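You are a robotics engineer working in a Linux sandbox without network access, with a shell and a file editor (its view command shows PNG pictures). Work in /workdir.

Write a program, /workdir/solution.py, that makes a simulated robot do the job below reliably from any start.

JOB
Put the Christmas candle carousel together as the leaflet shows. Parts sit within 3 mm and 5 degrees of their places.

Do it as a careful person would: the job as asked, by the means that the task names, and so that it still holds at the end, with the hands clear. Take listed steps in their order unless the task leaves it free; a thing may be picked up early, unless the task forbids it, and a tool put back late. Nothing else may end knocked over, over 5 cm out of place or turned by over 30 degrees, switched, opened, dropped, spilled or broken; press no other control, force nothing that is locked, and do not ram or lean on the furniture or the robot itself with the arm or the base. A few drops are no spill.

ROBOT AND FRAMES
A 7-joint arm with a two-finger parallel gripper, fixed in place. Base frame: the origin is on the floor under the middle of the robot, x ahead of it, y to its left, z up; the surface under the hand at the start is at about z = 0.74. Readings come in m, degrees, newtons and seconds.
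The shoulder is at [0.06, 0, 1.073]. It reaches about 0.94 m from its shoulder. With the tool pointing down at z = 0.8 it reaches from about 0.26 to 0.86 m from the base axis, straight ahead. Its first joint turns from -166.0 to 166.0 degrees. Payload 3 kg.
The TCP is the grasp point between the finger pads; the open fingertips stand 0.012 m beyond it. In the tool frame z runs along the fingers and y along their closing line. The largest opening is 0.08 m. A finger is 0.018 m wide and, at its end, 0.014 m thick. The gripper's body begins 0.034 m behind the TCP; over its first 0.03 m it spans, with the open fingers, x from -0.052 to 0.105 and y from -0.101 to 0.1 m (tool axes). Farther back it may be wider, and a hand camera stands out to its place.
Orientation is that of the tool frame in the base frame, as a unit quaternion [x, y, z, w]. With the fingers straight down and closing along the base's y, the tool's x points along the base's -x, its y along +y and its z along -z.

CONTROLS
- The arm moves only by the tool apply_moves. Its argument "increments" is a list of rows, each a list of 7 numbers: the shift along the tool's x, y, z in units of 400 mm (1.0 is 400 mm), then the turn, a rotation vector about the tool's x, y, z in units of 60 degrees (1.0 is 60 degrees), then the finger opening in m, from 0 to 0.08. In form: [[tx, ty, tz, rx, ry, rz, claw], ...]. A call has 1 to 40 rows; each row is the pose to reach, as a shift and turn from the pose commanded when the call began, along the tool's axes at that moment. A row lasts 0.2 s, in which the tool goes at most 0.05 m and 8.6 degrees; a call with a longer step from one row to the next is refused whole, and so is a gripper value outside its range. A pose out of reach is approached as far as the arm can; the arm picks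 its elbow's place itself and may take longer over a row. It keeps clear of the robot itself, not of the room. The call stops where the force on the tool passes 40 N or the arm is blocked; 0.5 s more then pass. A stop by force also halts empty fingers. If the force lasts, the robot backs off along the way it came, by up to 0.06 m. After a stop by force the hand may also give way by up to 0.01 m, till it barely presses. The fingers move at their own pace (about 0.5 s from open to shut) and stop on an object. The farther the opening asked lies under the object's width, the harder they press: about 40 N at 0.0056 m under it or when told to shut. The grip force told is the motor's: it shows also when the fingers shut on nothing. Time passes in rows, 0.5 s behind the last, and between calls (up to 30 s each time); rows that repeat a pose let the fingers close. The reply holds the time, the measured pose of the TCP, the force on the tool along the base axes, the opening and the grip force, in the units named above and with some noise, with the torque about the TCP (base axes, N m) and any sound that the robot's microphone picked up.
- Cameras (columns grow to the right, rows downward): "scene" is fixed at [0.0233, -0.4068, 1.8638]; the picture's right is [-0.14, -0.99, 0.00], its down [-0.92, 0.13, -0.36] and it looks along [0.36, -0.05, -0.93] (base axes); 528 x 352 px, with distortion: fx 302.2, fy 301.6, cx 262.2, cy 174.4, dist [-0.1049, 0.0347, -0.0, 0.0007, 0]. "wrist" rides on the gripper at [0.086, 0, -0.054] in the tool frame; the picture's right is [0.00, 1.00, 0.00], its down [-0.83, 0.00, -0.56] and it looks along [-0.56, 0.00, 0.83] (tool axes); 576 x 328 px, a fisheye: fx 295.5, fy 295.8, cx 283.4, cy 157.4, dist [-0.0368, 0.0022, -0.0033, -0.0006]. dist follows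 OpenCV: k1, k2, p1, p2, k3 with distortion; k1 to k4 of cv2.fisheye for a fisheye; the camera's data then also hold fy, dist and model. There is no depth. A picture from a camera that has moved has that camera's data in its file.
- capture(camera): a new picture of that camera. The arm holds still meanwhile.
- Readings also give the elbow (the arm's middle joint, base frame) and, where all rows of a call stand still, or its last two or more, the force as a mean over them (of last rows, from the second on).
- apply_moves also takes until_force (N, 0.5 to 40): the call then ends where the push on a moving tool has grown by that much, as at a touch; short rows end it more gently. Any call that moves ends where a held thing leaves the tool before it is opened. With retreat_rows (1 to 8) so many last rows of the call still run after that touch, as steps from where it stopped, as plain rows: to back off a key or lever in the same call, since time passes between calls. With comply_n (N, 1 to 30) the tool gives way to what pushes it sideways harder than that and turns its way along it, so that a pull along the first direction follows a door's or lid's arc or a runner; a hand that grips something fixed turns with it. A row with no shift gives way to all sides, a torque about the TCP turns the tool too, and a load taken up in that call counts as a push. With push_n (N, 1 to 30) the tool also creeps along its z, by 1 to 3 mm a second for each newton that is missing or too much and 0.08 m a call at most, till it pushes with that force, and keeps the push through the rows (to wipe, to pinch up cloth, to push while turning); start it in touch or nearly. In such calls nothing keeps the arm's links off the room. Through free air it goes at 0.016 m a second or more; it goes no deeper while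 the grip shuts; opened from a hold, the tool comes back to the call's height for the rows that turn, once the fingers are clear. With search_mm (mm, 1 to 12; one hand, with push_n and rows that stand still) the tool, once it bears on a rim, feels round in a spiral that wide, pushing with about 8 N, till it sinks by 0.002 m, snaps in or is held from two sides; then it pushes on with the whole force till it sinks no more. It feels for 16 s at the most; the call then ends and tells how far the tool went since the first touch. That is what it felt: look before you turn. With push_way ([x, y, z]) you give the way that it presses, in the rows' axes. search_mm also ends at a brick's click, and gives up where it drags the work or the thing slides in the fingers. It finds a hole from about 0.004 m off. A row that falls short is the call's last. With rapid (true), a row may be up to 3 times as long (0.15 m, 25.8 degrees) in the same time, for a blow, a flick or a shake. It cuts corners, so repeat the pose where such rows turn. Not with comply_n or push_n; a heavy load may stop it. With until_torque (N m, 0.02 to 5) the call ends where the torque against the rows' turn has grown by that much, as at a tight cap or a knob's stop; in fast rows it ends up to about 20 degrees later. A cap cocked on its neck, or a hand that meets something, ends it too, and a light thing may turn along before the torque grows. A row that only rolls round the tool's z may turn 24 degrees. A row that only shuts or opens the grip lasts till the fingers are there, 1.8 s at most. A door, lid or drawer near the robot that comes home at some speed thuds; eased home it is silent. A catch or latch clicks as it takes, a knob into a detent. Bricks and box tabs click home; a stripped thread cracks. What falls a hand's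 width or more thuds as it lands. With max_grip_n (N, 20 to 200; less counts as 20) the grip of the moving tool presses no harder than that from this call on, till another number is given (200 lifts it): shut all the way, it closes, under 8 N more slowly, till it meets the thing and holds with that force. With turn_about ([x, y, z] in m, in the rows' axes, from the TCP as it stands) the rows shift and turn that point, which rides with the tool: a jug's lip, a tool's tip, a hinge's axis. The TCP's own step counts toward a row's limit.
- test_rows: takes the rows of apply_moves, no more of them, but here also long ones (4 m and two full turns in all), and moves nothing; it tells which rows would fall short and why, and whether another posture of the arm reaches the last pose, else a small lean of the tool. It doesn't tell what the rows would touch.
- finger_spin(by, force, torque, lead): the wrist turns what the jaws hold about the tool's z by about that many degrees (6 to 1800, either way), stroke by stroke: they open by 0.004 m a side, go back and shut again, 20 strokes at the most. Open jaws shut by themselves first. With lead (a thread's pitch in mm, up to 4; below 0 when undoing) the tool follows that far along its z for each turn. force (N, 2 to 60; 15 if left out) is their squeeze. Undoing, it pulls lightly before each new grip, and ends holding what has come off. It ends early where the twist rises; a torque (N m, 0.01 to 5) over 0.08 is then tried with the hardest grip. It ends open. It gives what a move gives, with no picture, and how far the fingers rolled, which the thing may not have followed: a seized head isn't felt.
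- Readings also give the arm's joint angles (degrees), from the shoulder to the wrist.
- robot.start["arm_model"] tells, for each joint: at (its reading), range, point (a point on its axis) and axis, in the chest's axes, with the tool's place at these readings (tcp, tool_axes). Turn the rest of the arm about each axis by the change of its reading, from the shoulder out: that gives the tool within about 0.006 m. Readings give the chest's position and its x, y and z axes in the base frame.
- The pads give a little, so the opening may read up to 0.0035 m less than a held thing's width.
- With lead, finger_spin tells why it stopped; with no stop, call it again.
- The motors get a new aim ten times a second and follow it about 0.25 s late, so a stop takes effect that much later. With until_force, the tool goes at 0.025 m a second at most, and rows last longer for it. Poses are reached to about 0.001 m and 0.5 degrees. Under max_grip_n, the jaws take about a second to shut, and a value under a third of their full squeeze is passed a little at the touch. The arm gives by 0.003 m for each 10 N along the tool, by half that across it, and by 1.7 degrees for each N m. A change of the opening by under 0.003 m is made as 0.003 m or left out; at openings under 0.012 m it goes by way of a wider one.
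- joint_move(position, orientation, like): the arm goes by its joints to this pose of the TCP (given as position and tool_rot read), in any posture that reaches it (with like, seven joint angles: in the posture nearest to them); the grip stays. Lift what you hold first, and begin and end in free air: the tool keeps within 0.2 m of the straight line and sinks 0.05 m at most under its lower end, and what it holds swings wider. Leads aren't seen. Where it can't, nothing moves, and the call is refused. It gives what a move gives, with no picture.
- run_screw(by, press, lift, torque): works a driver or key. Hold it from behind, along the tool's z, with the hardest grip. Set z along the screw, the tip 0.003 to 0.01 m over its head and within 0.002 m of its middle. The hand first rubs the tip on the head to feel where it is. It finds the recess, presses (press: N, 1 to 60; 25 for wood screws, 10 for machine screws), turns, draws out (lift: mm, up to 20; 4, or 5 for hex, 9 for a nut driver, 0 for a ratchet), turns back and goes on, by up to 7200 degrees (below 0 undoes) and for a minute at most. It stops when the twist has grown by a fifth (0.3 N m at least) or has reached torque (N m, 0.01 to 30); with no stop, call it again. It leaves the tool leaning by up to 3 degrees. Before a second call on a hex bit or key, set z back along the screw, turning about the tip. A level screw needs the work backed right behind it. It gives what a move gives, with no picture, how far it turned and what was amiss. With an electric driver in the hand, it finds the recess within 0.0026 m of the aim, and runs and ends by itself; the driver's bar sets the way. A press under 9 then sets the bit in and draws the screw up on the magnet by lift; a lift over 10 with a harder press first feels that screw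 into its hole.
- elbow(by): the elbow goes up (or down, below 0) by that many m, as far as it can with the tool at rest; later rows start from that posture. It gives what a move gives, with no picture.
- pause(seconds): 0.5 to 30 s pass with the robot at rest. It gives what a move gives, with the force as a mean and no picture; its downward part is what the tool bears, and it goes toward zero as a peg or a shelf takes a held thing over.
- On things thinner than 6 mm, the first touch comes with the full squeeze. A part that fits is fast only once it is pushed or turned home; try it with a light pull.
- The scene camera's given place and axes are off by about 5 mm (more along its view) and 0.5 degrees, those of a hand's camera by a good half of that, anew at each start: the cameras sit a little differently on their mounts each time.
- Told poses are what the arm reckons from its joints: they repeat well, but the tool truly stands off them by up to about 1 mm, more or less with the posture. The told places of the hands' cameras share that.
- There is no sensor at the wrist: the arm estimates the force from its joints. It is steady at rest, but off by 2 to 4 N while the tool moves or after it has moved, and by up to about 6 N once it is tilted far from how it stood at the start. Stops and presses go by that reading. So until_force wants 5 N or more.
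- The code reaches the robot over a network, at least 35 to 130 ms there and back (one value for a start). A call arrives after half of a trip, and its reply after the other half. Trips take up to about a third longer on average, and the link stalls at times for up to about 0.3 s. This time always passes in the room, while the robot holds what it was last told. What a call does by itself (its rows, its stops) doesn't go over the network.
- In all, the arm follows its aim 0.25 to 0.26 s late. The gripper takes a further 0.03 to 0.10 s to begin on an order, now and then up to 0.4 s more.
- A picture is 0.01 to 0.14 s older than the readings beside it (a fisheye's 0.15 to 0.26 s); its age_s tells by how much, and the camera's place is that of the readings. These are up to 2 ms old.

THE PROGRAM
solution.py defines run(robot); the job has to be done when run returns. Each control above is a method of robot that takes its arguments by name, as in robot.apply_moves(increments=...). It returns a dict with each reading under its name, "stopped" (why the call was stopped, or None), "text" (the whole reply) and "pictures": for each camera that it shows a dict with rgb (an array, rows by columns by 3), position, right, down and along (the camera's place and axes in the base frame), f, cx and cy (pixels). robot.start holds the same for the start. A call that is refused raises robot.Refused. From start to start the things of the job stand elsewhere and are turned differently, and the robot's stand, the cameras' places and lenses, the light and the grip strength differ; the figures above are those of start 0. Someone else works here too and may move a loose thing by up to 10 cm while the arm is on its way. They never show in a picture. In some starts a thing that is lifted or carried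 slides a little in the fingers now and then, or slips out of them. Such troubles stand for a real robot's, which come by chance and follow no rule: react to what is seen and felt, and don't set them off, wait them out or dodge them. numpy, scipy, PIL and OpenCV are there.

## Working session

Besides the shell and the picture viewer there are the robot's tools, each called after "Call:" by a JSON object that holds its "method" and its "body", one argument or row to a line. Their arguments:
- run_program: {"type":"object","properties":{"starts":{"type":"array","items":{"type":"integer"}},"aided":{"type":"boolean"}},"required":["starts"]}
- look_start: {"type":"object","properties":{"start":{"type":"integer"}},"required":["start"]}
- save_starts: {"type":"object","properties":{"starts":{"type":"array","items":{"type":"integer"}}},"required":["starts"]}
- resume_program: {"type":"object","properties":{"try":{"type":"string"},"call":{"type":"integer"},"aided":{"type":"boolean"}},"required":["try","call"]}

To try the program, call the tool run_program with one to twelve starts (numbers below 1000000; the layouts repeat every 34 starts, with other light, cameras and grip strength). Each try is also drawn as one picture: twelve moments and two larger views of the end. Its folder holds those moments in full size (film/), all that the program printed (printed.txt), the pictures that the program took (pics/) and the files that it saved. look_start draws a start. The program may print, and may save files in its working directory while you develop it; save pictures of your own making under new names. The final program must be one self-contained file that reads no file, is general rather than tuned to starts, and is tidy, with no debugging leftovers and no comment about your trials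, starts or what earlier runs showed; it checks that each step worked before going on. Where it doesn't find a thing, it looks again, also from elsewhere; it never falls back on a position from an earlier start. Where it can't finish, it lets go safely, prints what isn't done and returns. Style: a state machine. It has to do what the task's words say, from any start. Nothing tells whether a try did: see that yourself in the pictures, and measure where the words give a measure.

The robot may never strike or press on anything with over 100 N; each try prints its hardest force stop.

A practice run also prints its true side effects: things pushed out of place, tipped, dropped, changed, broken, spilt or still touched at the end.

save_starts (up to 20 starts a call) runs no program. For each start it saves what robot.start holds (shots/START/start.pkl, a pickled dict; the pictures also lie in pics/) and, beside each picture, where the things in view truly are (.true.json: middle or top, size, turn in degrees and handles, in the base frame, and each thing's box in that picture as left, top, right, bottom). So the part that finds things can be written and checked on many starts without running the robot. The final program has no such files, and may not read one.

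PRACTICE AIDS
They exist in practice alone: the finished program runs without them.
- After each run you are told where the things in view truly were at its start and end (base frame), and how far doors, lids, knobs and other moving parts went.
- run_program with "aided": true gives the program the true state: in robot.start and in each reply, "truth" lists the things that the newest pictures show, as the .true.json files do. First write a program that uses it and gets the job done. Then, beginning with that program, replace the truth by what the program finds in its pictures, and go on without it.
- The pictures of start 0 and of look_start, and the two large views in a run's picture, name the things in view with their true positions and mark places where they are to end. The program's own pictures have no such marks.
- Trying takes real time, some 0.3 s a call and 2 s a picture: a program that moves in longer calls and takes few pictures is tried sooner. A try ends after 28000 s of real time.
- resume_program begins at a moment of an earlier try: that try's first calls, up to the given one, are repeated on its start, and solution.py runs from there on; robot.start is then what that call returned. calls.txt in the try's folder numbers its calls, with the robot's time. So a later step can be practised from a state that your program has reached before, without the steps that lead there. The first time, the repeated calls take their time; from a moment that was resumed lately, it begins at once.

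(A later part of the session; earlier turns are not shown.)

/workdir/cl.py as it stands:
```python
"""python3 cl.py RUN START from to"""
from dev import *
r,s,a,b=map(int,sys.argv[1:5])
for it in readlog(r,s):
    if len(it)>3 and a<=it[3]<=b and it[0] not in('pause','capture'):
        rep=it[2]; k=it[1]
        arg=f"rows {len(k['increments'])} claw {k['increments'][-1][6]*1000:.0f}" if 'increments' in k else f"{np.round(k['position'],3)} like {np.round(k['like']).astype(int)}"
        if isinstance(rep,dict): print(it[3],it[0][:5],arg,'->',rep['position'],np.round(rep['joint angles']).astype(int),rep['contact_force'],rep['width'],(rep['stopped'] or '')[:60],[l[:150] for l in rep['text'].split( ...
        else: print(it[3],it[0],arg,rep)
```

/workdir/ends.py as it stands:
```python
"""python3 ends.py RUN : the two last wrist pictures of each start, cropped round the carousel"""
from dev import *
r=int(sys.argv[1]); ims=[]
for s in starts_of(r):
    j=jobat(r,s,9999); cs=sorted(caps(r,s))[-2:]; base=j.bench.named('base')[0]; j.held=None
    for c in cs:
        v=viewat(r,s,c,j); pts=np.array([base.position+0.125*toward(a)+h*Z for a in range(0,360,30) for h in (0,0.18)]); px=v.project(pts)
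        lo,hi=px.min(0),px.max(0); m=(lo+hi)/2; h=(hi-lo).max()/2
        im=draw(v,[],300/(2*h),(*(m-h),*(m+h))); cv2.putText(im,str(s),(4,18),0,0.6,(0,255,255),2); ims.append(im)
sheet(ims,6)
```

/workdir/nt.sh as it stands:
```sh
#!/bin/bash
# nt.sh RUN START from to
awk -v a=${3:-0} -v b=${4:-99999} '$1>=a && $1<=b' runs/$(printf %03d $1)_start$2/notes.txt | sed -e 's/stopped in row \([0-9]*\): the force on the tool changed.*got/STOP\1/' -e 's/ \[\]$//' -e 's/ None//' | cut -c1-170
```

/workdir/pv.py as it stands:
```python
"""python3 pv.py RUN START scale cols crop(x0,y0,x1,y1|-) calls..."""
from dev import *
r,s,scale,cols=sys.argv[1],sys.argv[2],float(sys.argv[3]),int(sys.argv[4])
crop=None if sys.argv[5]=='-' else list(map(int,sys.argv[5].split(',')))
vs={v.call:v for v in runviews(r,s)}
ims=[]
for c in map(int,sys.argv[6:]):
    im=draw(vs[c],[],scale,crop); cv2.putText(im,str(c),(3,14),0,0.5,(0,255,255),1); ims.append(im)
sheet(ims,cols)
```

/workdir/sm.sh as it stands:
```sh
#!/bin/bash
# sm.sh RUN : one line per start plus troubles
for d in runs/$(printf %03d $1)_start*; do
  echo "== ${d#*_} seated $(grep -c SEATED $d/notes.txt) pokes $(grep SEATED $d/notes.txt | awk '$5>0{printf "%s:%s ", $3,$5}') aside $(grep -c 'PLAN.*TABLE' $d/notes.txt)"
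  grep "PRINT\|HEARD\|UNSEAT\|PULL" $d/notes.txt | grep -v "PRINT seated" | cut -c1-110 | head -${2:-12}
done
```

Call:
{"method": "run_program", "body": {
  "starts": [34,36,40,41,44,45,46,47,48,49,50,62]
}}

```text
start 34: the program ran to its end; ended at 1114 s after 660 calls; force stops 0; side effects: none; picture: runs/024_start34/film.png
truly, at the start (base frame, m): carousel base middle [0.402, -0.488, 0.777], turned 25.0 degrees; carousel turntable middle [0.094, -0.784, 0.814], turned -127.0 degrees; snowman figure middle [0.095, -0.615, 0.766], turned 5.0 degrees; carol singer figure middle [0.264, -0.793, 0.769], turned 84.0 degrees; carol singer figure middle [0.202, -0.527, 0.769], turned -59.0 degrees; carousel post middle [0.296, -0.634, 0.805], turned -138.0 degrees; small candle middle [0.259, -0.593, 0.782], turned -138.0 degrees; carousel post middle [0.259, -0.668, 0.805], turned -138.0 degrees; small candle middle [0.222, -0.627, 0.782], turned -138.0 degrees; carousel post middle [0.222, -0.702, 0.805], turned -138.0 degrees; small candle middle [0.184, -0.66, 0.782], turned -138.0 degrees; carousel post middle [0.185, -0.735, 0.805], turned -138.0 degrees; small candle middle [0.147, -0.694, 0.782], turned -138.0 degrees; carousel cross middle [0.541, -0.11, 0.745], turned 21.0 degrees; fan hub middle [0.438, -0.213, 0.751], turned -119.0 degrees; fan vane middle [0.73, -0.041, 0.747], turned -85.0 degrees
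truly, at the end (base frame, m): carousel base middle [0.402, -0.488, 0.777], turned 25.0 degrees; carousel turntable middle [0.402, -0.488, 0.836], turned 45.0 degrees; snowman figure middle [0.41, -0.459, 0.794], turned -120.0 degrees; carol singer figure middle [0.373, -0.496, 0.797], turned -138.0 degrees; carol singer figure middle [0.424, -0.509, 0.797], turned 75.0 degrees; carousel post middle [0.424, -0.43, 0.817], turned 7.0 degrees; small candle middle [0.478, -0.453, 0.794], turned -39.0 degrees; carousel post middle [0.344, -0.467, 0.817], turned 72.0 degrees; small candle middle [0.367, -0.413, 0.794], turned 81.0 degrees; carousel post middle [0.381, -0.547, 0.817], turned -103.0 degrees; small candle middle [0.327, -0.523, 0.794], turned 171.0 degrees; carousel post middle [0.46, -0.51, 0.817], turned -93.0 degrees; small candle middle [0.437, -0.563, 0.794], turned -99.0 degrees; carousel cross middle [0.403, -0.489, 0.868], turned 25.0 degrees; fan hub middle [0.402, -0.488, 0.908], turned -164.0 degrees; fan vane middle [0.465, -0.471, 0.919], turned 16.0 degrees
seated 20 real 1450 cpu 137

start 36: the program ran to its end; ended at 1331 s after 769 calls; force stops 0; side effects: none; picture: runs/024_start36/film.png
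truly, at the start (base frame, m): carousel base middle [0.38, 0.381, 0.777], turned -47.0 degrees; carousel turntable middle [0.674, 0.265, 0.814], turned 132.0 degrees; snowman figure middle [0.314, 0.239, 0.766], turned -88.0 degrees; carol singer figure middle [0.489, 0.046, 0.769], turned -159.0 degrees; carol singer figure middle [0.645, 0.119, 0.769], turned 148.0 degrees; carousel post middle [0.496, 0.28, 0.805], turned -35.0 degrees; small candle middle [0.464, 0.235, 0.782], turned -35.0 degrees; carousel post middle [0.537, 0.251, 0.805], turned -35.0 degrees; small candle middle [0.504, 0.206, 0.782], turned -35.0 degrees; carousel post middle [0.578, 0.223, 0.805], turned -35.0 degrees; small candle middle [0.545, 0.177, 0.782], turned -35.0 degrees; carousel post middle [0.618, 0.194, 0.805], turned -35.0 degrees; small candle middle [0.586, 0.148, 0.782], turned -35.0 degrees; carousel cross middle [0.162, 0.452, 0.745], turned 148.0 degrees; fan hub middle [0.383, 0.621, 0.751], turned -97.0 degrees; fan vane middle [0.118, 0.713, 0.758], turned 156.0 degrees
truly, at the end (base frame, m): carousel base middle [0.38, 0.381, 0.777], turned -47.0 degrees; carousel turntable middle [0.381, 0.381, 0.836], turned -77.0 degrees; snowman figure middle [0.39, 0.409, 0.794], turned 20.0 degrees; carol singer figure middle [0.401, 0.359, 0.797], turned 178.0 degrees; carol singer figure middle [0.351, 0.375, 0.797], turned -8.0 degrees; carousel post middle [0.378, 0.319, 0.817], turned 1.0 degrees; small candle middle [0.319, 0.325, 0.794], turned -152.0 degrees; carousel post middle [0.318, 0.384, 0.817], turned 163.0 degrees; small candle middle [0.324, 0.442, 0.794], turned 93.0 degrees; carousel post middle [0.443, 0.379, 0.817], turned -8.0 degrees; small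 candle middle [0.441, 0.437, 0.794], turned -2.0 degrees; carousel post middle [0.383, 0.443, 0.817], turned 26.0 degrees; small candle middle [0.437, 0.321, 0.794], turned -89.0 degrees; carousel cross middle [0.381, 0.381, 0.868], turned 133.0 degrees; fan hub middle [0.381, 0.381, 0.908], turned -125.0 degrees; fan vane middle [0.353, 0.44, 0.919], turned 115.0 degrees
seated 20 real 1677 cpu 161

start 40: the program ran to its end; ended at 789 s after 495 calls; force stops 0; side effects: sp figure0 on the floor; picture: runs/024_start40/film.png
truly, at the start (base frame, m): carousel base middle [0.537, 0.307, 0.777], turned 134.0 degrees; carousel turntable middle [0.374, 0.214, 0.814], turned -133.0 degrees; snowman figure middle [0.617, 0.039, 0.766], turned -30.0 degrees; carol singer figure middle [0.593, 0.119, 0.769], turned 34.0 degrees; carol singer figure middle [0.901, 0.061, 0.769], turned 60.0 degrees; carousel post middle [0.755, 0.242, 0.805], turned -43.0 degrees; small candle middle [0.716, 0.201, 0.782], turned -43.0 degrees; carousel post middle [0.791, 0.207, 0.805], turned -43.0 degrees; small candle middle [0.753, 0.166, 0.782], turned -43.0 degrees; carousel post middle [0.828, 0.173, 0.805], turned -43.0 degrees; small candle middle [0.789, 0.132, 0.782], turned -43.0 degrees; carousel post middle [0.864, 0.139, 0.805], turned -43.0 degrees; small candle middle [0.826, 0.098, 0.782], turned -43.0 degrees; carousel cross middle [0.249, 0.474, 0.745], turned 137.0 degrees; fan hub middle [0.278, 0.305, 0.751], turned -162.0 degrees; fan vane middle [0.112, 0.535, 0.747], turned 85.0 degrees
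truly, at the end (base frame, m): carousel base middle [0.537, 0.307, 0.777], turned 134.0 degrees; carousel turntable middle [0.537, 0.308, 0.836], turned -106.0 degrees; carol singer figure middle [0.545, 0.279, 0.797], turned -47.0 degrees; carol singer figure middle [0.559, 0.329, 0.797], turned -157.0 degrees; carousel post middle [0.755, 0.242, 0.805], turned -43.0 degrees; small candle middle [0.716, 0.201, 0.782], turned -43.0 degrees; carousel post middle [0.791, 0.207, 0.805], turned -43.0 degrees; small candle middle [0.753, 0.166, 0.782], turned -43.0 degrees; carousel post middle [0.828, 0.173, 0.805], turned -43.0 degrees; small candle middle [0.789, 0.132, 0.782], turned -43.0 degrees; carousel post middle [0.864, 0.139, 0.805], turned -43.0 degrees; small candle middle [0.826, 0.098, 0.782], turned -43.0 degrees; carousel cross middle [0.249, 0.474, 0.745], turned 137.0 degrees; fan hub middle [0.278, 0.305, 0.751], turned -162.0 degrees; fan vane middle [0.112, 0.535, 0.747], turned 85.0 degrees; fan vane middle [0.434, 0.676, 0.747], turned 48.0 degrees
carry: stopped in row 4: the held thing left the tool; the commanded pose is now the measured one
recover: the snowman has left the fingers
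choose: not in sight: snowman
choose: not in sight: snowman
choose: not in sight: snowman
choose: not in sight: snowman
choose: not in sight: snowman
choose: not in sight: snowman
choose: not in sight: snowman
choose: not in sight: snowman
choose: not in sight: snowman
Not done: 1 x singer or snowman on the turntable
Not done: 4 x post on the base
Not done: 1 x cross on the base
Not done: 4 x candle on the base
Not done: 1 x hub on the turntable
Not done: 6 x vane on the hub
seated 3 real 1049 cpu 221

start 41: the program ran to its end; ended at 1215 s after 731 calls; force stops 1, the hardest at 40 N; side effects: none; picture: runs/024_start41/film.png
truly, at the start (base frame, m): carousel base middle [0.605, 0.376, 0.777], turned -39.0 degrees; carousel turntable middle [0.527, 0.179, 0.814], turned -30.0 degrees; snowman figure middle [0.876, 0.014, 0.766], turned -147.0 degrees; carol singer figure middle [0.716, 0.072, 0.769], turned 87.0 degrees; carol singer figure middle [0.866, 0.266, 0.769], turned 54.0 degrees; carousel post middle [0.745, 0.262, 0.805], turned -53.0 degrees; small candle middle [0.701, 0.228, 0.782], turned -53.0 degrees; carousel post middle [0.775, 0.222, 0.805], turned -53.0 degrees; small candle middle [0.731, 0.188, 0.782], turned -53.0 degrees; carousel post middle [0.806, 0.182, 0.805], turned -53.0 degrees; small candle middle [0.761, 0.148, 0.782], turned -53.0 degrees; carousel post middle [0.836, 0.142, 0.805], turned -53.0 degrees; small candle middle [0.791, 0.108, 0.782], turned -53.0 degrees; carousel cross middle [0.257, 0.529, 0.745], turned 37.0 degrees; fan hub middle [0.414, 0.452, 0.751], turned -46.0 degrees; fan vane middle [0.331, 0.727, 0.762], turned 45.0 degrees
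truly, at the end (base frame, m): carousel base middle [0.605, 0.376, 0.777], turned -39.0 degrees; carousel turntable middle [0.605, 0.376, 0.836], turned 53.0 degrees; snowman figure middle [0.609, 0.406, 0.794], turned 60.0 degrees; carol singer figure middle [0.629, 0.358, 0.797], turned 149.0 degrees; carol singer figure middle [0.578, 0.364, 0.797], turned 159.0 degrees; carousel post middle [0.667, 0.383, 0.817], turned -97.0 degrees; small candle middle [0.554, 0.311, 0.794], turned -174.0 degrees; carousel post middle [0.544, 0.369, 0.817], turned 123.0 degrees; carousel post middle [0.612, 0.314, 0.817], turned -81.0 degrees; small candle middle [0.671, 0.324, 0.794], turned -75.0 degrees; carousel post middle [0.598, 0.438, 0.817], turned 36.0 degrees; small candle middle [0.541, 0.427, 0.794], turned 117.0 degrees; carousel cross middle [0.606, 0.376, 0.868], turned -39.0 degrees; fan hub middle [0.605, 0.376, 0.908], turned -7.0 degrees; fan vane middle [0.644, 0.428, 0.919], turned 53.0 degrees; fan vane middle [0.566, 0.324, 0.919], turned -127.0 degrees
carry: stopped in row 4: the held thing left the tool; the commanded pose is now the measured one
recover: the hub has left the fingers
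seated 20 real 1604 cpu 168

start 44: the program ran to its end; ended at 1173 s after 696 calls; force stops 2, the hardest at 40 N; side effects: none; picture: runs/024_start44/film.png
truly, at the start (base frame, m): carousel base middle [0.541, -0.098, 0.777], turned 83.0 degrees; carousel turntable middle [0.455, -0.391, 0.814], turned -44.0 degrees; snowman figure middle [0.387, -0.245, 0.766], turned 103.0 degrees; carol singer figure middle [0.451, -0.279, 0.769], turned -126.0 degrees; carol singer figure middle [0.609, -0.555, 0.769], turned 86.0 degrees; carousel post middle [0.729, -0.302, 0.805], turned -112.0 degrees; small candle middle [0.677, -0.281, 0.782], turned -112.0 degrees; carousel post middle [0.71, -0.349, 0.805], turned -112.0 degrees; small candle middle [0.658, -0.328, 0.782], turned -112.0 degrees; carousel post middle [0.691, -0.395, 0.805], turned -112.0 degrees; small candle middle [0.639, -0.374, 0.782], turned -112.0 degrees; carousel post middle [0.673, -0.441, 0.805], turned -112.0 degrees; small candle middle [0.621, -0.42, 0.782], turned -112.0 degrees; carousel cross middle [0.367, 0.304, 0.745], turned -93.0 degrees; fan hub middle [0.48, 0.337, 0.751], turned -99.0 degrees; fan vane middle [0.729, 0.388, 0.747], turned 1.0 degrees
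truly, at the end (base frame, m): carousel base middle [0.541, -0.098, 0.777], turned 83.0 degrees; carousel turntable middle [0.541, -0.098, 0.836], turned -141.0 degrees; carol singer figure middle [0.53, -0.126, 0.797], turned 152.0 degrees; carol singer figure middle [0.57, -0.093, 0.797], turned -134.0 degrees; carousel post middle [0.59, -0.06, 0.817], turned 23.0 degrees; small candle middle [0.552, -0.016, 0.794], turned -77.0 degrees; carousel post middle [0.503, -0.048, 0.817], turned 71.0 degrees; small candle middle [0.458, -0.087, 0.794], turned 103.0 degrees; carousel post middle [0.492, -0.136, 0.817], turned -141.0 degrees; small candle middle [0.531, -0.18, 0.794], turned -132.0 degrees; carousel post middle [0.579, -0.147, 0.817], turned -62.0 degrees; small candle middle [0.623, -0.108, 0.794], turned -52.0 degrees; carousel cross middle [0.541, -0.098, 0.868], turned 173.0 degrees; fan hub middle [0.541, -0.098, 0.908], turned -126.0 degrees; fan vane middle [0.476, -0.091, 0.919], turned 174.0 degrees; fan vane middle [0.606, -0.105, 0.919], turned -6.0 degrees
seated 20 real 1517 cpu 152

start 45: the program ran to its end; ended at 1104 s after 654 calls; force stops 1, the hardest at 46 N; side effects: none; picture: runs/024_start45/film.png
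truly, at the start (base frame, m): carousel base middle [0.487, 0.339, 0.777], turned -44.0 degrees; carousel turntable middle [0.553, 0.07, 0.814], turned -152.0 degrees; snowman figure middle [0.324, 0.262, 0.766], turned 119.0 degrees; carol singer figure middle [0.478, 0.151, 0.769], turned -89.0 degrees; carol singer figure middle [0.639, 0.134, 0.769], turned -102.0 degrees; carousel post middle [0.735, 0.289, 0.805], turned -54.0 degrees; small candle middle [0.69, 0.256, 0.782], turned -54.0 degrees; carousel post middle [0.765, 0.249, 0.805], turned -54.0 degrees; small candle middle [0.719, 0.216, 0.782], turned -54.0 degrees; carousel post middle [0.794, 0.209, 0.805], turned -54.0 degrees; small candle middle [0.749, 0.176, 0.782], turned -54.0 degrees; carousel post middle [0.824, 0.168, 0.805], turned -54.0 degrees; small candle middle [0.779, 0.135, 0.782], turned -54.0 degrees; carousel cross middle [0.15, 0.5, 0.745], turned -35.0 degrees; fan hub middle [0.298, 0.408, 0.751], turned -130.0 degrees; fan vane middle [0.142, 0.78, 0.747], turned -125.0 degrees
truly, at the end (base frame, m): carousel base middle [0.487, 0.339, 0.777], turned -44.0 degrees; carousel turntable middle [0.487, 0.339, 0.836], turned 134.0 degrees; carol singer figure middle [0.495, 0.31, 0.797], turned 157.0 degrees; carol singer figure middle [0.508, 0.36, 0.797], turned 12.0 degrees; carousel post middle [0.425, 0.337, 0.817], turned 134.0 degrees; small candle middle [0.427, 0.396, 0.794], turned -119.0 degrees; carousel post middle [0.489, 0.277, 0.817], turned -96.0 degrees; small candle middle [0.43, 0.279, 0.794], turned -170.0 degrees; carousel post middle [0.486, 0.401, 0.817], turned 29.0 degrees; carousel post middle [0.55, 0.34, 0.817], turned -7.0 degrees; small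 candle middle [0.545, 0.399, 0.794], turned 14.0 degrees; carousel cross middle [0.488, 0.339, 0.868], turned -133.0 degrees; fan hub middle [0.487, 0.339, 0.908], turned 165.0 degrees; fan vane middle [0.441, 0.293, 0.919], turned -135.0 degrees; fan vane middle [0.424, 0.356, 0.919], turned 165.0 degrees; fan vane middle [0.533, 0.385, 0.919], turned 45.0 degrees
seated 20 real 1415 cpu 125

start 46: the program ran to its end; ended at 1237 s after 700 calls; force stops 0; side effects: none; picture: runs/024_start46/film.png
truly, at the start (base frame, m): carousel base middle [0.557, 0.332, 0.777], turned 50.0 degrees; carousel turntable middle [0.662, 0.08, 0.814], turned -37.0 degrees; snowman figure middle [0.545, 0.083, 0.766], turned 21.0 degrees; carol singer figure middle [0.646, -0.031, 0.769], turned 130.0 degrees; carol singer figure middle [0.873, 0.359, 0.769], turned 139.0 degrees; carousel post middle [0.747, 0.206, 0.805], turned -40.0 degrees; small candle middle [0.711, 0.164, 0.782], turned -40.0 degrees; carousel post middle [0.785, 0.174, 0.805], turned -40.0 degrees; small candle middle [0.749, 0.131, 0.782], turned -40.0 degrees; carousel post middle [0.823, 0.141, 0.805], turned -40.0 degrees; small candle middle [0.787, 0.099, 0.782], turned -40.0 degrees; carousel post middle [0.861, 0.109, 0.805], turned -40.0 degrees; small candle middle [0.825, 0.066, 0.782], turned -40.0 degrees; carousel cross middle [0.229, 0.515, 0.745], turned -44.0 degrees; fan hub middle [0.386, 0.409, 0.751], turned -23.0 degrees; fan vane middle [0.126, 0.644, 0.747], turned -119.0 degrees
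truly, at the end (base frame, m): carousel base middle [0.557, 0.333, 0.777], turned 50.0 degrees; carousel turntable middle [0.557, 0.333, 0.836], turned -101.0 degrees; snowman figure middle [0.567, 0.304, 0.794], turned -77.0 degrees; carol singer figure middle [0.528, 0.338, 0.797], turned -55.0 degrees; carol singer figure middle [0.577, 0.356, 0.797], turned -25.0 degrees; carousel post middle [0.563, 0.271, 0.817], turned -106.0 degrees; small candle middle [0.504, 0.269, 0.794], turned -175.0 degrees; carousel post middle [0.619, 0.338, 0.817], turned -7.0 degrees; small candle middle [0.494, 0.386, 0.794], turned 110.0 degrees; carousel post middle [0.552, 0.395, 0.817], turned 20.0 degrees; small candle middle [0.611, 0.396, 0.794], turned 28.0 degrees; carousel post middle [0.496, 0.328, 0.817], turned -53.0 degrees; carousel cross middle [0.558, 0.332, 0.868], turned -130.0 degrees; fan hub middle [0.557, 0.333, 0.908], turned -8.0 degrees; fan vane middle [0.582, 0.273, 0.919], turned -68.0 degrees; fan vane middle [0.622, 0.324, 0.919], turned -8.0 degrees
seated 20 real 1581 cpu 158

start 47: the program ran to its end; ended at 1323 s after 762 calls; force stops 0; side effects: none; picture: runs/024_start47/film.png
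truly, at the start (base frame, m): carousel base middle [0.589, 0.367, 0.777], turned -54.0 degrees; carousel turntable middle [0.503, 0.062, 0.814], turned 52.0 degrees; snowman figure middle [0.353, 0.193, 0.766], turned 65.0 degrees; carol singer figure middle [0.621, 0.048, 0.769], turned -8.0 degrees; carol singer figure middle [0.747, 0.299, 0.769], turned -6.0 degrees; carousel post middle [0.693, 0.198, 0.805], turned -55.0 degrees; small candle middle [0.647, 0.166, 0.782], turned -55.0 degrees; carousel post middle [0.722, 0.157, 0.805], turned -55.0 degrees; small candle middle [0.676, 0.125, 0.782], turned -55.0 degrees; carousel post middle [0.75, 0.116, 0.805], turned -55.0 degrees; small candle middle [0.704, 0.084, 0.782], turned -55.0 degrees; carousel post middle [0.779, 0.074, 0.805], turned -55.0 degrees; small candle middle [0.732, 0.043, 0.782], turned -55.0 degrees; carousel cross middle [0.247, 0.465, 0.745], turned 134.0 degrees; fan hub middle [0.353, 0.344, 0.751], turned 5.0 degrees; fan vane middle [0.252, 0.74, 0.747], turned 58.0 degrees
truly, at the end (base frame, m): carousel base middle [0.589, 0.367, 0.777], turned -54.0 degrees; carousel turntable middle [0.589, 0.367, 0.836], turned -159.0 degrees; snowman figure middle [0.579, 0.395, 0.794], turned -176.0 degrees; carol singer figure middle [0.619, 0.362, 0.797], turned 86.0 degrees; carousel post middle [0.58, 0.306, 0.817], turned -144.0 degrees; small candle middle [0.522, 0.319, 0.794], turned 157.0 degrees; carousel post middle [0.528, 0.377, 0.817], turned 107.0 degrees; small candle middle [0.541, 0.434, 0.794], turned 87.0 degrees; carousel post middle [0.599, 0.428, 0.817], turned 6.0 degrees; small candle middle [0.638, 0.3, 0.794], turned -90.0 degrees; carousel post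 middle [0.651, 0.357, 0.817], turned -7.0 degrees; small candle middle [0.657, 0.416, 0.794], turned -7.0 degrees; carousel cross middle [0.589, 0.366, 0.868], turned 36.0 degrees; fan hub middle [0.589, 0.367, 0.908], turned -10.0 degrees; fan vane middle [0.525, 0.378, 0.919], turned 170.0 degrees; fan vane middle [0.631, 0.417, 0.919], turned 51.0 degrees
approach: stopped in row 4: the arm was blocked (forearm on something outside); the commanded pose is now the measured one
approach: stopped in row 6: the arm was blocked (forearm on something outside); the commanded pose is now the measured one
approach: stopped in row 4: the arm was blocked; the commanded pose is now the measured one
seated 20 real 1674 cpu 184

start 48: the program ran to its end; ended at 1148 s after 662 calls; force stops 0; side effects: none; picture: runs/024_start48/film.png
truly, at the start (base frame, m): carousel base middle [0.462, 0.388, 0.777], turned -58.0 degrees; carousel turntable middle [0.425, 0.146, 0.814], turned -66.0 degrees; snowman figure middle [0.362, 0.241, 0.766], turned -164.0 degrees; carol singer figure middle [0.536, -0.024, 0.769], turned -31.0 degrees; carol singer figure middle [0.541, 0.071, 0.769], turned -165.0 degrees; carousel post middle [0.673, 0.312, 0.805], turned -74.0 degrees; small candle middle [0.619, 0.297, 0.782], turned -74.0 degrees; carousel post middle [0.687, 0.264, 0.805], turned -74.0 degrees; small candle middle [0.633, 0.249, 0.782], turned -74.0 degrees; carousel post middle [0.7, 0.216, 0.805], turned -74.0 degrees; small candle middle [0.646, 0.201, 0.782], turned -74.0 degrees; carousel post middle [0.714, 0.168, 0.805], turned -74.0 degrees; small candle middle [0.66, 0.153, 0.782], turned -74.0 degrees; carousel cross middle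 [0.114, 0.512, 0.745], turned 124.0 degrees; fan hub middle [0.228, 0.414, 0.751], turned -122.0 degrees; fan vane middle [0.19, 0.727, 0.762], turned 45.0 degrees
truly, at the end (base frame, m): carousel base middle [0.463, 0.388, 0.777], turned -58.0 degrees; carousel turntable middle [0.463, 0.388, 0.836], turned 152.0 degrees; snowman figure middle [0.477, 0.414, 0.794], turned -111.0 degrees; carol singer figure middle [0.433, 0.388, 0.797], turned -180.0 degrees; carol singer figure middle [0.478, 0.363, 0.797], turned 119.0 degrees; carousel post middle [0.476, 0.449, 0.817], turned -93.0 degrees; small candle middle [0.393, 0.344, 0.794], turned 176.0 degrees; carousel post middle [0.523, 0.375, 0.817], turned 178.0 degrees; small candle middle [0.418, 0.459, 0.794], turned 2.0 degrees; carousel post middle [0.449, 0.328, 0.817], turned 142.0 degrees; small candle middle [0.507, 0.318, 0.794], turned -96.0 degrees; carousel post middle [0.402, 0.402, 0.817], turned 97.0 degrees; small candle middle [0.533, 0.433, 0.794], turned 6.0 degrees; carousel cross middle [0.462, 0.388, 0.868], turned 122.0 degrees; fan hub middle [0.462, 0.388, 0.908], turned -133.0 degrees; fan vane middle [0.399, 0.403, 0.919], turned 167.0 degrees
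seated 20 real 1436 cpu 130

start 49: the program ran to its end; ended at 1169 s after 696 calls; force stops 0; side effects: none; picture: runs/024_start49/film.png
truly, at the start (base frame, m): carousel base middle [0.484, 0.343, 0.777], turned -45.0 degrees; carousel turntable middle [0.535, 0.139, 0.814], turned 71.0 degrees; snowman figure middle [0.449, 0.065, 0.766], turned -21.0 degrees; carol singer figure middle [0.652, 0.046, 0.769], turned -59.0 degrees; carol singer figure middle [0.77, 0.011, 0.769], turned -156.0 degrees; carousel post middle [0.709, 0.278, 0.805], turned -48.0 degrees; small candle middle [0.667, 0.241, 0.782], turned -48.0 degrees; carousel post middle [0.742, 0.241, 0.805], turned -48.0 degrees; small candle middle [0.701, 0.203, 0.782], turned -48.0 degrees; carousel post middle [0.776, 0.204, 0.805], turned -48.0 degrees; small candle middle [0.734, 0.166, 0.782], turned -48.0 degrees; carousel post middle [0.809, 0.167, 0.805], turned -48.0 degrees; small candle middle [0.768, 0.129, 0.782], turned -48.0 degrees; carousel cross middle [0.091, 0.592, 0.745], turned -53.0 degrees; fan hub middle [0.38, 0.192, 0.751], turned -172.0 degrees; fan vane middle [0.324, 0.716, 0.753], turned -61.0 degrees
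truly, at the end (base frame, m): carousel base middle [0.485, 0.343, 0.777], turned -45.0 degrees; carousel turntable middle [0.484, 0.343, 0.836], turned 16.0 degrees; snowman figure middle [0.493, 0.315, 0.794], turned -101.0 degrees; carol singer figure middle [0.505, 0.365, 0.797], turned 17.0 degrees; carousel post middle [0.423, 0.343, 0.817], turned -28.0 degrees; small candle middle [0.426, 0.402, 0.794], turned 48.0 degrees; carousel post middle [0.485, 0.281, 0.817], turned -98.0 degrees; small candle middle [0.426, 0.284, 0.794], turned -171.0 degrees; carousel post middle [0.485, 0.405, 0.817], turned 17.0 degrees; small candle middle [0.543, 0.401, 0.794], turned 6.0 degrees; carousel cross middle [0.485, 0.343, 0.868], turned -135.0 degrees; fan hub middle [0.484, 0.343, 0.908], turned -133.0 degrees; fan vane middle [0.504, 0.281, 0.919], turned -73.0 degrees; fan vane middle [0.421, 0.358, 0.919], turned 167.0 degrees; fan vane middle [0.465, 0.405, 0.919], turned 107.0 degrees; fan vane middle [0.529, 0.391, 0.919], turned 47.0 degrees
seated 20 real 1463 cpu 126

start 50: the program ran to its end; ended at 1476 s after 907 calls; force stops 0; side effects: none; picture: runs/024_start50/film.png
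truly, at the start (base frame, m): carousel base middle [0.458, 0.232, 0.777], turned 149.0 degrees; carousel turntable middle [0.542, -0.006, 0.814], turned -152.0 degrees; snowman figure middle [0.737, -0.04, 0.766], turned -125.0 degrees; carol singer figure middle [0.608, 0.061, 0.769], turned 26.0 degrees; carol singer figure middle [0.357, 0.112, 0.769], turned 70.0 degrees; carousel post middle [0.666, 0.189, 0.805], turned -40.0 degrees; small candle middle [0.63, 0.146, 0.782], turned -40.0 degrees; carousel post middle [0.705, 0.157, 0.805], turned -40.0 degrees; small candle middle [0.669, 0.114, 0.782], turned -40.0 degrees; carousel post middle [0.743, 0.125, 0.805], turned -40.0 degrees; small candle middle [0.707, 0.082, 0.782], turned -40.0 degrees; carousel post middle [0.781, 0.093, 0.805], turned -40.0 degrees; small candle middle [0.745, 0.05, 0.782], turned -40.0 degrees; carousel cross middle [0.177, 0.444, 0.745], turned -43.0 degrees; fan hub middle [0.251, 0.19, 0.751], turned 95.0 degrees; fan vane middle [0.025, 0.518, 0.747], turned -109.0 degrees
truly, at the end (base frame, m): carousel base middle [0.458, 0.232, 0.777], turned 149.0 degrees; carousel turntable middle [0.458, 0.232, 0.836], turned 27.0 degrees; snowman figure middle [0.474, 0.257, 0.794], turned -11.0 degrees; carol singer figure middle [0.472, 0.205, 0.797], turned 50.0 degrees; carousel post middle [0.398, 0.217, 0.817], turned -17.0 degrees; small candle middle [0.415, 0.161, 0.794], turned -163.0 degrees; carousel post middle [0.473, 0.171, 0.817], turned -87.0 degrees; small candle middle [0.387, 0.274, 0.794], turned -64.0 degrees; carousel post middle [0.443, 0.292, 0.817], turned 35.0 degrees; small candle middle [0.529, 0.189, 0.794], turned -46.0 degrees; carousel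 post middle [0.519, 0.246, 0.817], turned -42.0 degrees; small candle middle [0.501, 0.302, 0.794], turned 16.0 degrees; carousel cross middle [0.458, 0.231, 0.868], turned -31.0 degrees; fan hub middle [0.458, 0.231, 0.908], turned 41.0 degrees; fan vane middle [0.396, 0.252, 0.919], turned 161.0 degrees; fan vane middle [0.471, 0.167, 0.919], turned -79.0 degrees
align: the singer or its seat has turned
align: the snowman is slipping out
pick: stopped in row 6: the held thing left the tool; the commanded pose is now the measured one
recover: the candle has left the fingers
seated 20 real 1808 cpu 165

start 62: the program ran to its end; ended at 1313 s after 740 calls; force stops 0; side effects: none; picture: runs/024_start62/film.png
truly, at the start (base frame, m): carousel base middle [0.659, 0.356, 0.777], turned -147.0 degrees; carousel turntable middle [0.657, 0.023, 0.814], turned 35.0 degrees; snowman figure middle [0.791, 0.012, 0.766], turned 30.0 degrees; carol singer figure middle [0.539, 0.182, 0.769], turned -99.0 degrees; carol singer figure middle [0.826, 0.302, 0.769], turned -3.0 degrees; carousel post middle [0.789, 0.222, 0.805], turned -48.0 degrees; small candle middle [0.747, 0.185, 0.782], turned -48.0 degrees; carousel post middle [0.822, 0.184, 0.805], turned -48.0 degrees; small candle middle [0.78, 0.147, 0.782], turned -48.0 degrees; carousel post middle [0.855, 0.147, 0.805], turned -48.0 degrees; small candle middle [0.814, 0.11, 0.782], turned -48.0 degrees; carousel post middle [0.889, 0.11, 0.805], turned -48.0 degrees; small candle middle [0.847, 0.072, 0.782], turned -48.0 degrees; carousel cross middle [0.162, 0.505, 0.745], turned -134.0 degrees; fan hub middle [0.446, 0.314, 0.751], turned 126.0 degrees; fan vane middle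 [0.323, 0.404, 0.747], turned 34.0 degrees
truly, at the end (base frame, m): carousel base middle [0.659, 0.355, 0.777], turned -147.0 degrees; carousel turntable middle [0.659, 0.355, 0.836], turned 59.0 degrees; snowman figure middle [0.66, 0.385, 0.794], turned -148.0 degrees; carol singer figure middle [0.633, 0.34, 0.797], turned 82.0 degrees; carol singer figure middle [0.685, 0.339, 0.797], turned 89.0 degrees; carousel post middle [0.672, 0.416, 0.817], turned -10.0 degrees; small candle middle [0.728, 0.4, 0.794], turned 168.0 degrees; carousel post middle [0.72, 0.343, 0.817], turned -25.0 degrees; small candle middle [0.59, 0.309, 0.794], turned -174.0 degrees; carousel post middle [0.599, 0.368, 0.817], turned -39.0 degrees; small candle middle [0.614, 0.424, 0.794], turned -81.0 degrees; carousel post middle [0.646, 0.294, 0.817], turned 63.0 degrees; small candle middle [0.704, 0.286, 0.794], turned 90.0 degrees; carousel cross middle [0.659, 0.355, 0.868], turned 124.0 degrees; fan hub middle [0.659, 0.355, 0.908], turned 101.0 degrees; fan vane middle [0.597, 0.376, 0.919], turned 161.0 degrees
approach: stopped in row 4: the arm was blocked (forearm on something outside); the commanded pose is now the measured one
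approach: stopped in row 4: the arm was blocked (forearm on something outside); the commanded pose is now the measured one
seated 20 real 1632 cpu 168
```

```bash
cd /workdir; cp -r src tmp/src_024; ./sm.sh 24; python3 ends.py 24
```

```text
== start34 seated 20 pokes  aside 1
== start36 seated 20 pokes  aside 4
== start40 seated 3 pokes  aside 1
101 HEARD ['heard: thud']
101 PRINT carry: stopped in row 4: the held thing left the tool; the commanded pose is now the measured one
102 HEARD ['heard: thud, thud']
102 PRINT recover: the snowman has left the fingers
103 HEARD ['heard: thud']
196 PRINT choose: not in sight: snowman
231 PRINT choose: not in sight: snowman
264 PRINT choose: not in sight: snowman
297 PRINT choose: not in sight: snowman
330 PRINT choose: not in sight: snowman
363 PRINT choose: not in sight: snowman
396 PRINT choose: not in sight: snowman
== start41 seated 20 pokes  aside 2
469 PRINT carry: stopped in row 4: the held thing left the tool; the commanded pose is now the measured one
470 PRINT recover: the hub has left the fingers
== start44 seated 20 pokes  aside 2
== start45 seated 20 pokes  aside 1
== start46 seated 20 pokes candle:1  aside 2
== start47 seated 20 pokes  aside 1
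156 PRINT approach: stopped in row 4: the arm was blocked (forearm on something outside); the commanded pose i
173 PRINT approach: stopped in row 6: the arm was blocked (forearm on something outside); the commanded pose i
192 PRINT approach: stopped in row 4: the arm was blocked; the commanded pose is now the measured one
== start48 seated 20 pokes  aside 1
== start49 seated 20 pokes vane:1  aside 2
== start50 seated 20 pokes vane:2 vane:1 vane:2  aside 6
76 PRINT align: the singer or its seat has turned
135 PRINT align: the snowman is slipping out
376 PRINT pick: stopped in row 6: the held thing left the tool; the commanded pose is now the measured one
377 PRINT recover: the candle has left the fingers
== start62 seated 20 pokes  aside 2
173 PRINT approach: stopped in row 4: the arm was blocked (forearm on something outside); the commanded pose i
190 PRINT approach: stopped in row 4: the arm was blocked (forearm on something outside); the commanded pose i
```

```bash
cd /workdir && ./nt.sh 24 40 80 104 | grep -v "locate\|confirm"; python3 cl.py 24 40 96 104; for a in "47 150 157" "47 170 174" "47 188 193" "62 168 174" "62 186 191"; do python3 cl.py 24 $a | tail -4; done; ./nt.sh 24 47 140 215 | grep PLAN;  ./nt.sh 24 62 160 215 | grep PLAN; grep -l "was blocked" runs/0{16,17,20,23}*/notes.txt; python3 pv.py 24 47 1 2 - 155 172
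```

```text
80 lower 6 [0.09 0.06 44.30] [1.90 0.80 1.40] False
81 lower 7 [0.39 0.46 -2.00] [0.50 0.80 5.70] False
85 SEATED turntable pokes 0 -51.84
85 PLAN snowman [0.617 0.039 0.767] 1.91 seat [0.00 0.00 41.00] lean 39.95 roll 0.00 [1 44 2 87 4 89 -173] [32 49 1 73 2 98 -177]
97 grasp 18.20 [0.43 0.06 -0.23] [0.21 0.05 -0.02] [1.66 -0.69 3.24]
100 hold [-0.15 0.53 -0.23] [0.51 -0.00 -0.41] [0.39 0.51 0.42 0.44 0.00] foot [-0.15 0.07 -0.23] 18.20
101 HEARD ['heard: thud']
101 PRINT carry: stopped in row 4: the held thing left the tool; the commanded pose is now the measured one
102 HEARD ['heard: thud, thud']
102 PRINT recover: the snowman has left the fingers
103 HEARD ['heard: thud']
97 apply rows 5 claw 0 -> [0.6164, 0.0387, 0.7811] [   2   50    0   86    5   84 -174] [1.7, -0.6, 3.1] 0.0182  []
98 apply rows 6 claw 0 -> [0.616, 0.0384, 0.8313] [   1   44    1   88    4   88 -173] [0.7, -2.0, 0.9] 0.0182  []
101 apply rows 5 claw 0 -> [0.6158, 0.0388, 0.9842] [   2   32    0   84    5  103 -172] [1.1, -0.1, 0.3] 0.0 stopped in row 4: the held thing left the tool; the commande []
104 apply rows 4 claw 5 -> [0.616, 0.0389, 0.984] [   2   33    0   84    5  103 -172] [1.2, -0.5, 0.4] 0.0038  []
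151 joint [0.745 0.298 1.006] like [ 43  38 -18  80 -28  59  92] -> [0.7449, 0.2987, 1.0057] [ 44  38 -18  80 -28  59  92] [-1.7, 1.6, 0.7] 0.026  []
152 apply rows 4 claw 26 -> [0.7457, 0.2986, 0.8462] [ 43  51 -18  82 -29  47 101] [0.0, 2.6, 3.3] 0.026  []
155 apply rows 1 claw 26 -> [0.7455, 0.2986, 0.8461] [ 43  51 -18  82 -29  47 100] [0.0, 2.6, 3.3] 0.026  []
156 apply rows 6 claw 26 -> [0.7459, 0.2999, 0.818] [ 43  54 -18  80 -29  45 102] [-0.7, 1.6, 2.2] 0.026 stopped in row 4: the arm was blocked (forearm on something  []
172 apply rows 1 claw 26 -> [0.7454, 0.299, 0.8458] [ 53  61 -35  71  -6  58 101] [-1.4, 2.2, 0.4] 0.026  []
173 apply rows 6 claw 26 -> [0.7496, 0.3075, 0.8051] [ 52  65 -33  68  -5  55 103] [0.6, 1.7, 0.8] 0.026 stopped in row 6: the arm was blocked (forearm on something  []
188 apply rows 2 claw 26 -> [0.7461, 0.2987, 0.8463] [ 47  52 -23  82 -24  45  98] [0.3, 2.5, -0.7] 0.026  []
191 apply rows 1 claw 26 -> [0.7454, 0.2992, 0.8461] [ 47  52 -23  82 -24  45  98] [1.0, 2.0, -1.5] 0.026  []
192 apply rows 6 claw 26 -> [0.7453, 0.2988, 0.8198] [ 46  55 -23  81 -23  44  99] [-1.3, 2.2, 0.2] 0.026 stopped in row 4: the arm was blocked; the commanded pose is []
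168 joint [0.826 0.301 1.006] like [ 34  54 -12  53 -26  64  81] -> [0.8258, 0.3012, 1.0053] [ 35  54 -14  53 -24  64  80] [-0.6, -0.2, 2.9] 0.0264  []
169 apply rows 4 claw 26 -> [0.8261, 0.3015, 0.8458] [ 35  66 -15  54 -25  53  88] [0.5, 0.9, 2.9] 0.0264  []
172 apply rows 1 claw 26 -> [0.826, 0.3015, 0.8458] [ 35  66 -15  54 -25  53  88] [0.9, 0.7, 3.0] 0.0264  []
173 apply rows 6 claw 26 -> [0.8303, 0.3081, 0.832] [ 35  69 -15  51 -24  52  89] [1.6, 0.0, 3.4] 0.0264 stopped in row 4: the arm was blocked (forearm on something  []
186 apply rows 1 claw 26 -> [0.8259, 0.3009, 0.8461] [ 35  66 -16  55 -24  52  87] [0.6, -0.6, 3.9] 0.0264  []
189 apply rows 1 claw 26 -> [0.8265, 0.3016, 0.8455] [ 35  66 -16  54 -24  52  87] [0.2, 0.6, 3.4] 0.0264  []
190 apply rows 6 claw 26 -> [0.8296, 0.308, 0.831] [ 35  69 -16  52 -24  51  88] [-0.5, 1.1, 1.7] 0.0264 stopped in row 4: the arm was blocked (forearm on something  []
148 PLAN singer [0.745 0.298 0.770] 3.27 seat [0.00 0.00 46.00] lean 34.96 roll 0.00 [49 53 -27 82 -19 44 96] [23 54 6 64 15 91 -147]
166 PLAN singer [0.746 0.299 0.770] 3.58 seat [0.00 0.00 46.00] lean 34.96 roll 0.00 [55 62 -37 71 -3 58 99] [27 59 4 54 10 100 -158]
185 PLAN singer [0.746 0.299 0.770] 4.53 seat [0.00 0.00 46.00] lean 34.96 roll 0.00 [49 53 -27 82 -19 44 96] [27 59 4 55 10 99 -158]
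165 PLAN singer [0.826 0.301 0.770] 3.94 seat [0.00 0.00 46.00] lean 34.96 roll 0.00 [35 66 -15 54 -25 53 88] [17 62 8 52 19 90 -133]
183 PLAN singer [0.826 0.301 0.769] 4.23 seat [0.00 0.00 46.00] lean 34.96 roll 0.00 [35 66 -15 54 -25 53 88] [17 60 8 55 20 88 -132]
200 PLAN singer [0.826 0.302 0.770] 5.16 TABLE [0.00 0.00 46.00] lean 19.98 roll 0.00 [17 59 5 66 8 38 -33] [-1 42 2 88 4 70 -167]Traceback (most recent call last):
  File "/workdir/pv.py", line 8, in <module>
    im=draw(vs[c],[],scale,crop); cv2.putText(im,str(c),(3,14),0,0.5,(0,255,255),1); ims.append(im)
            ~~^^^
KeyError: 155
```

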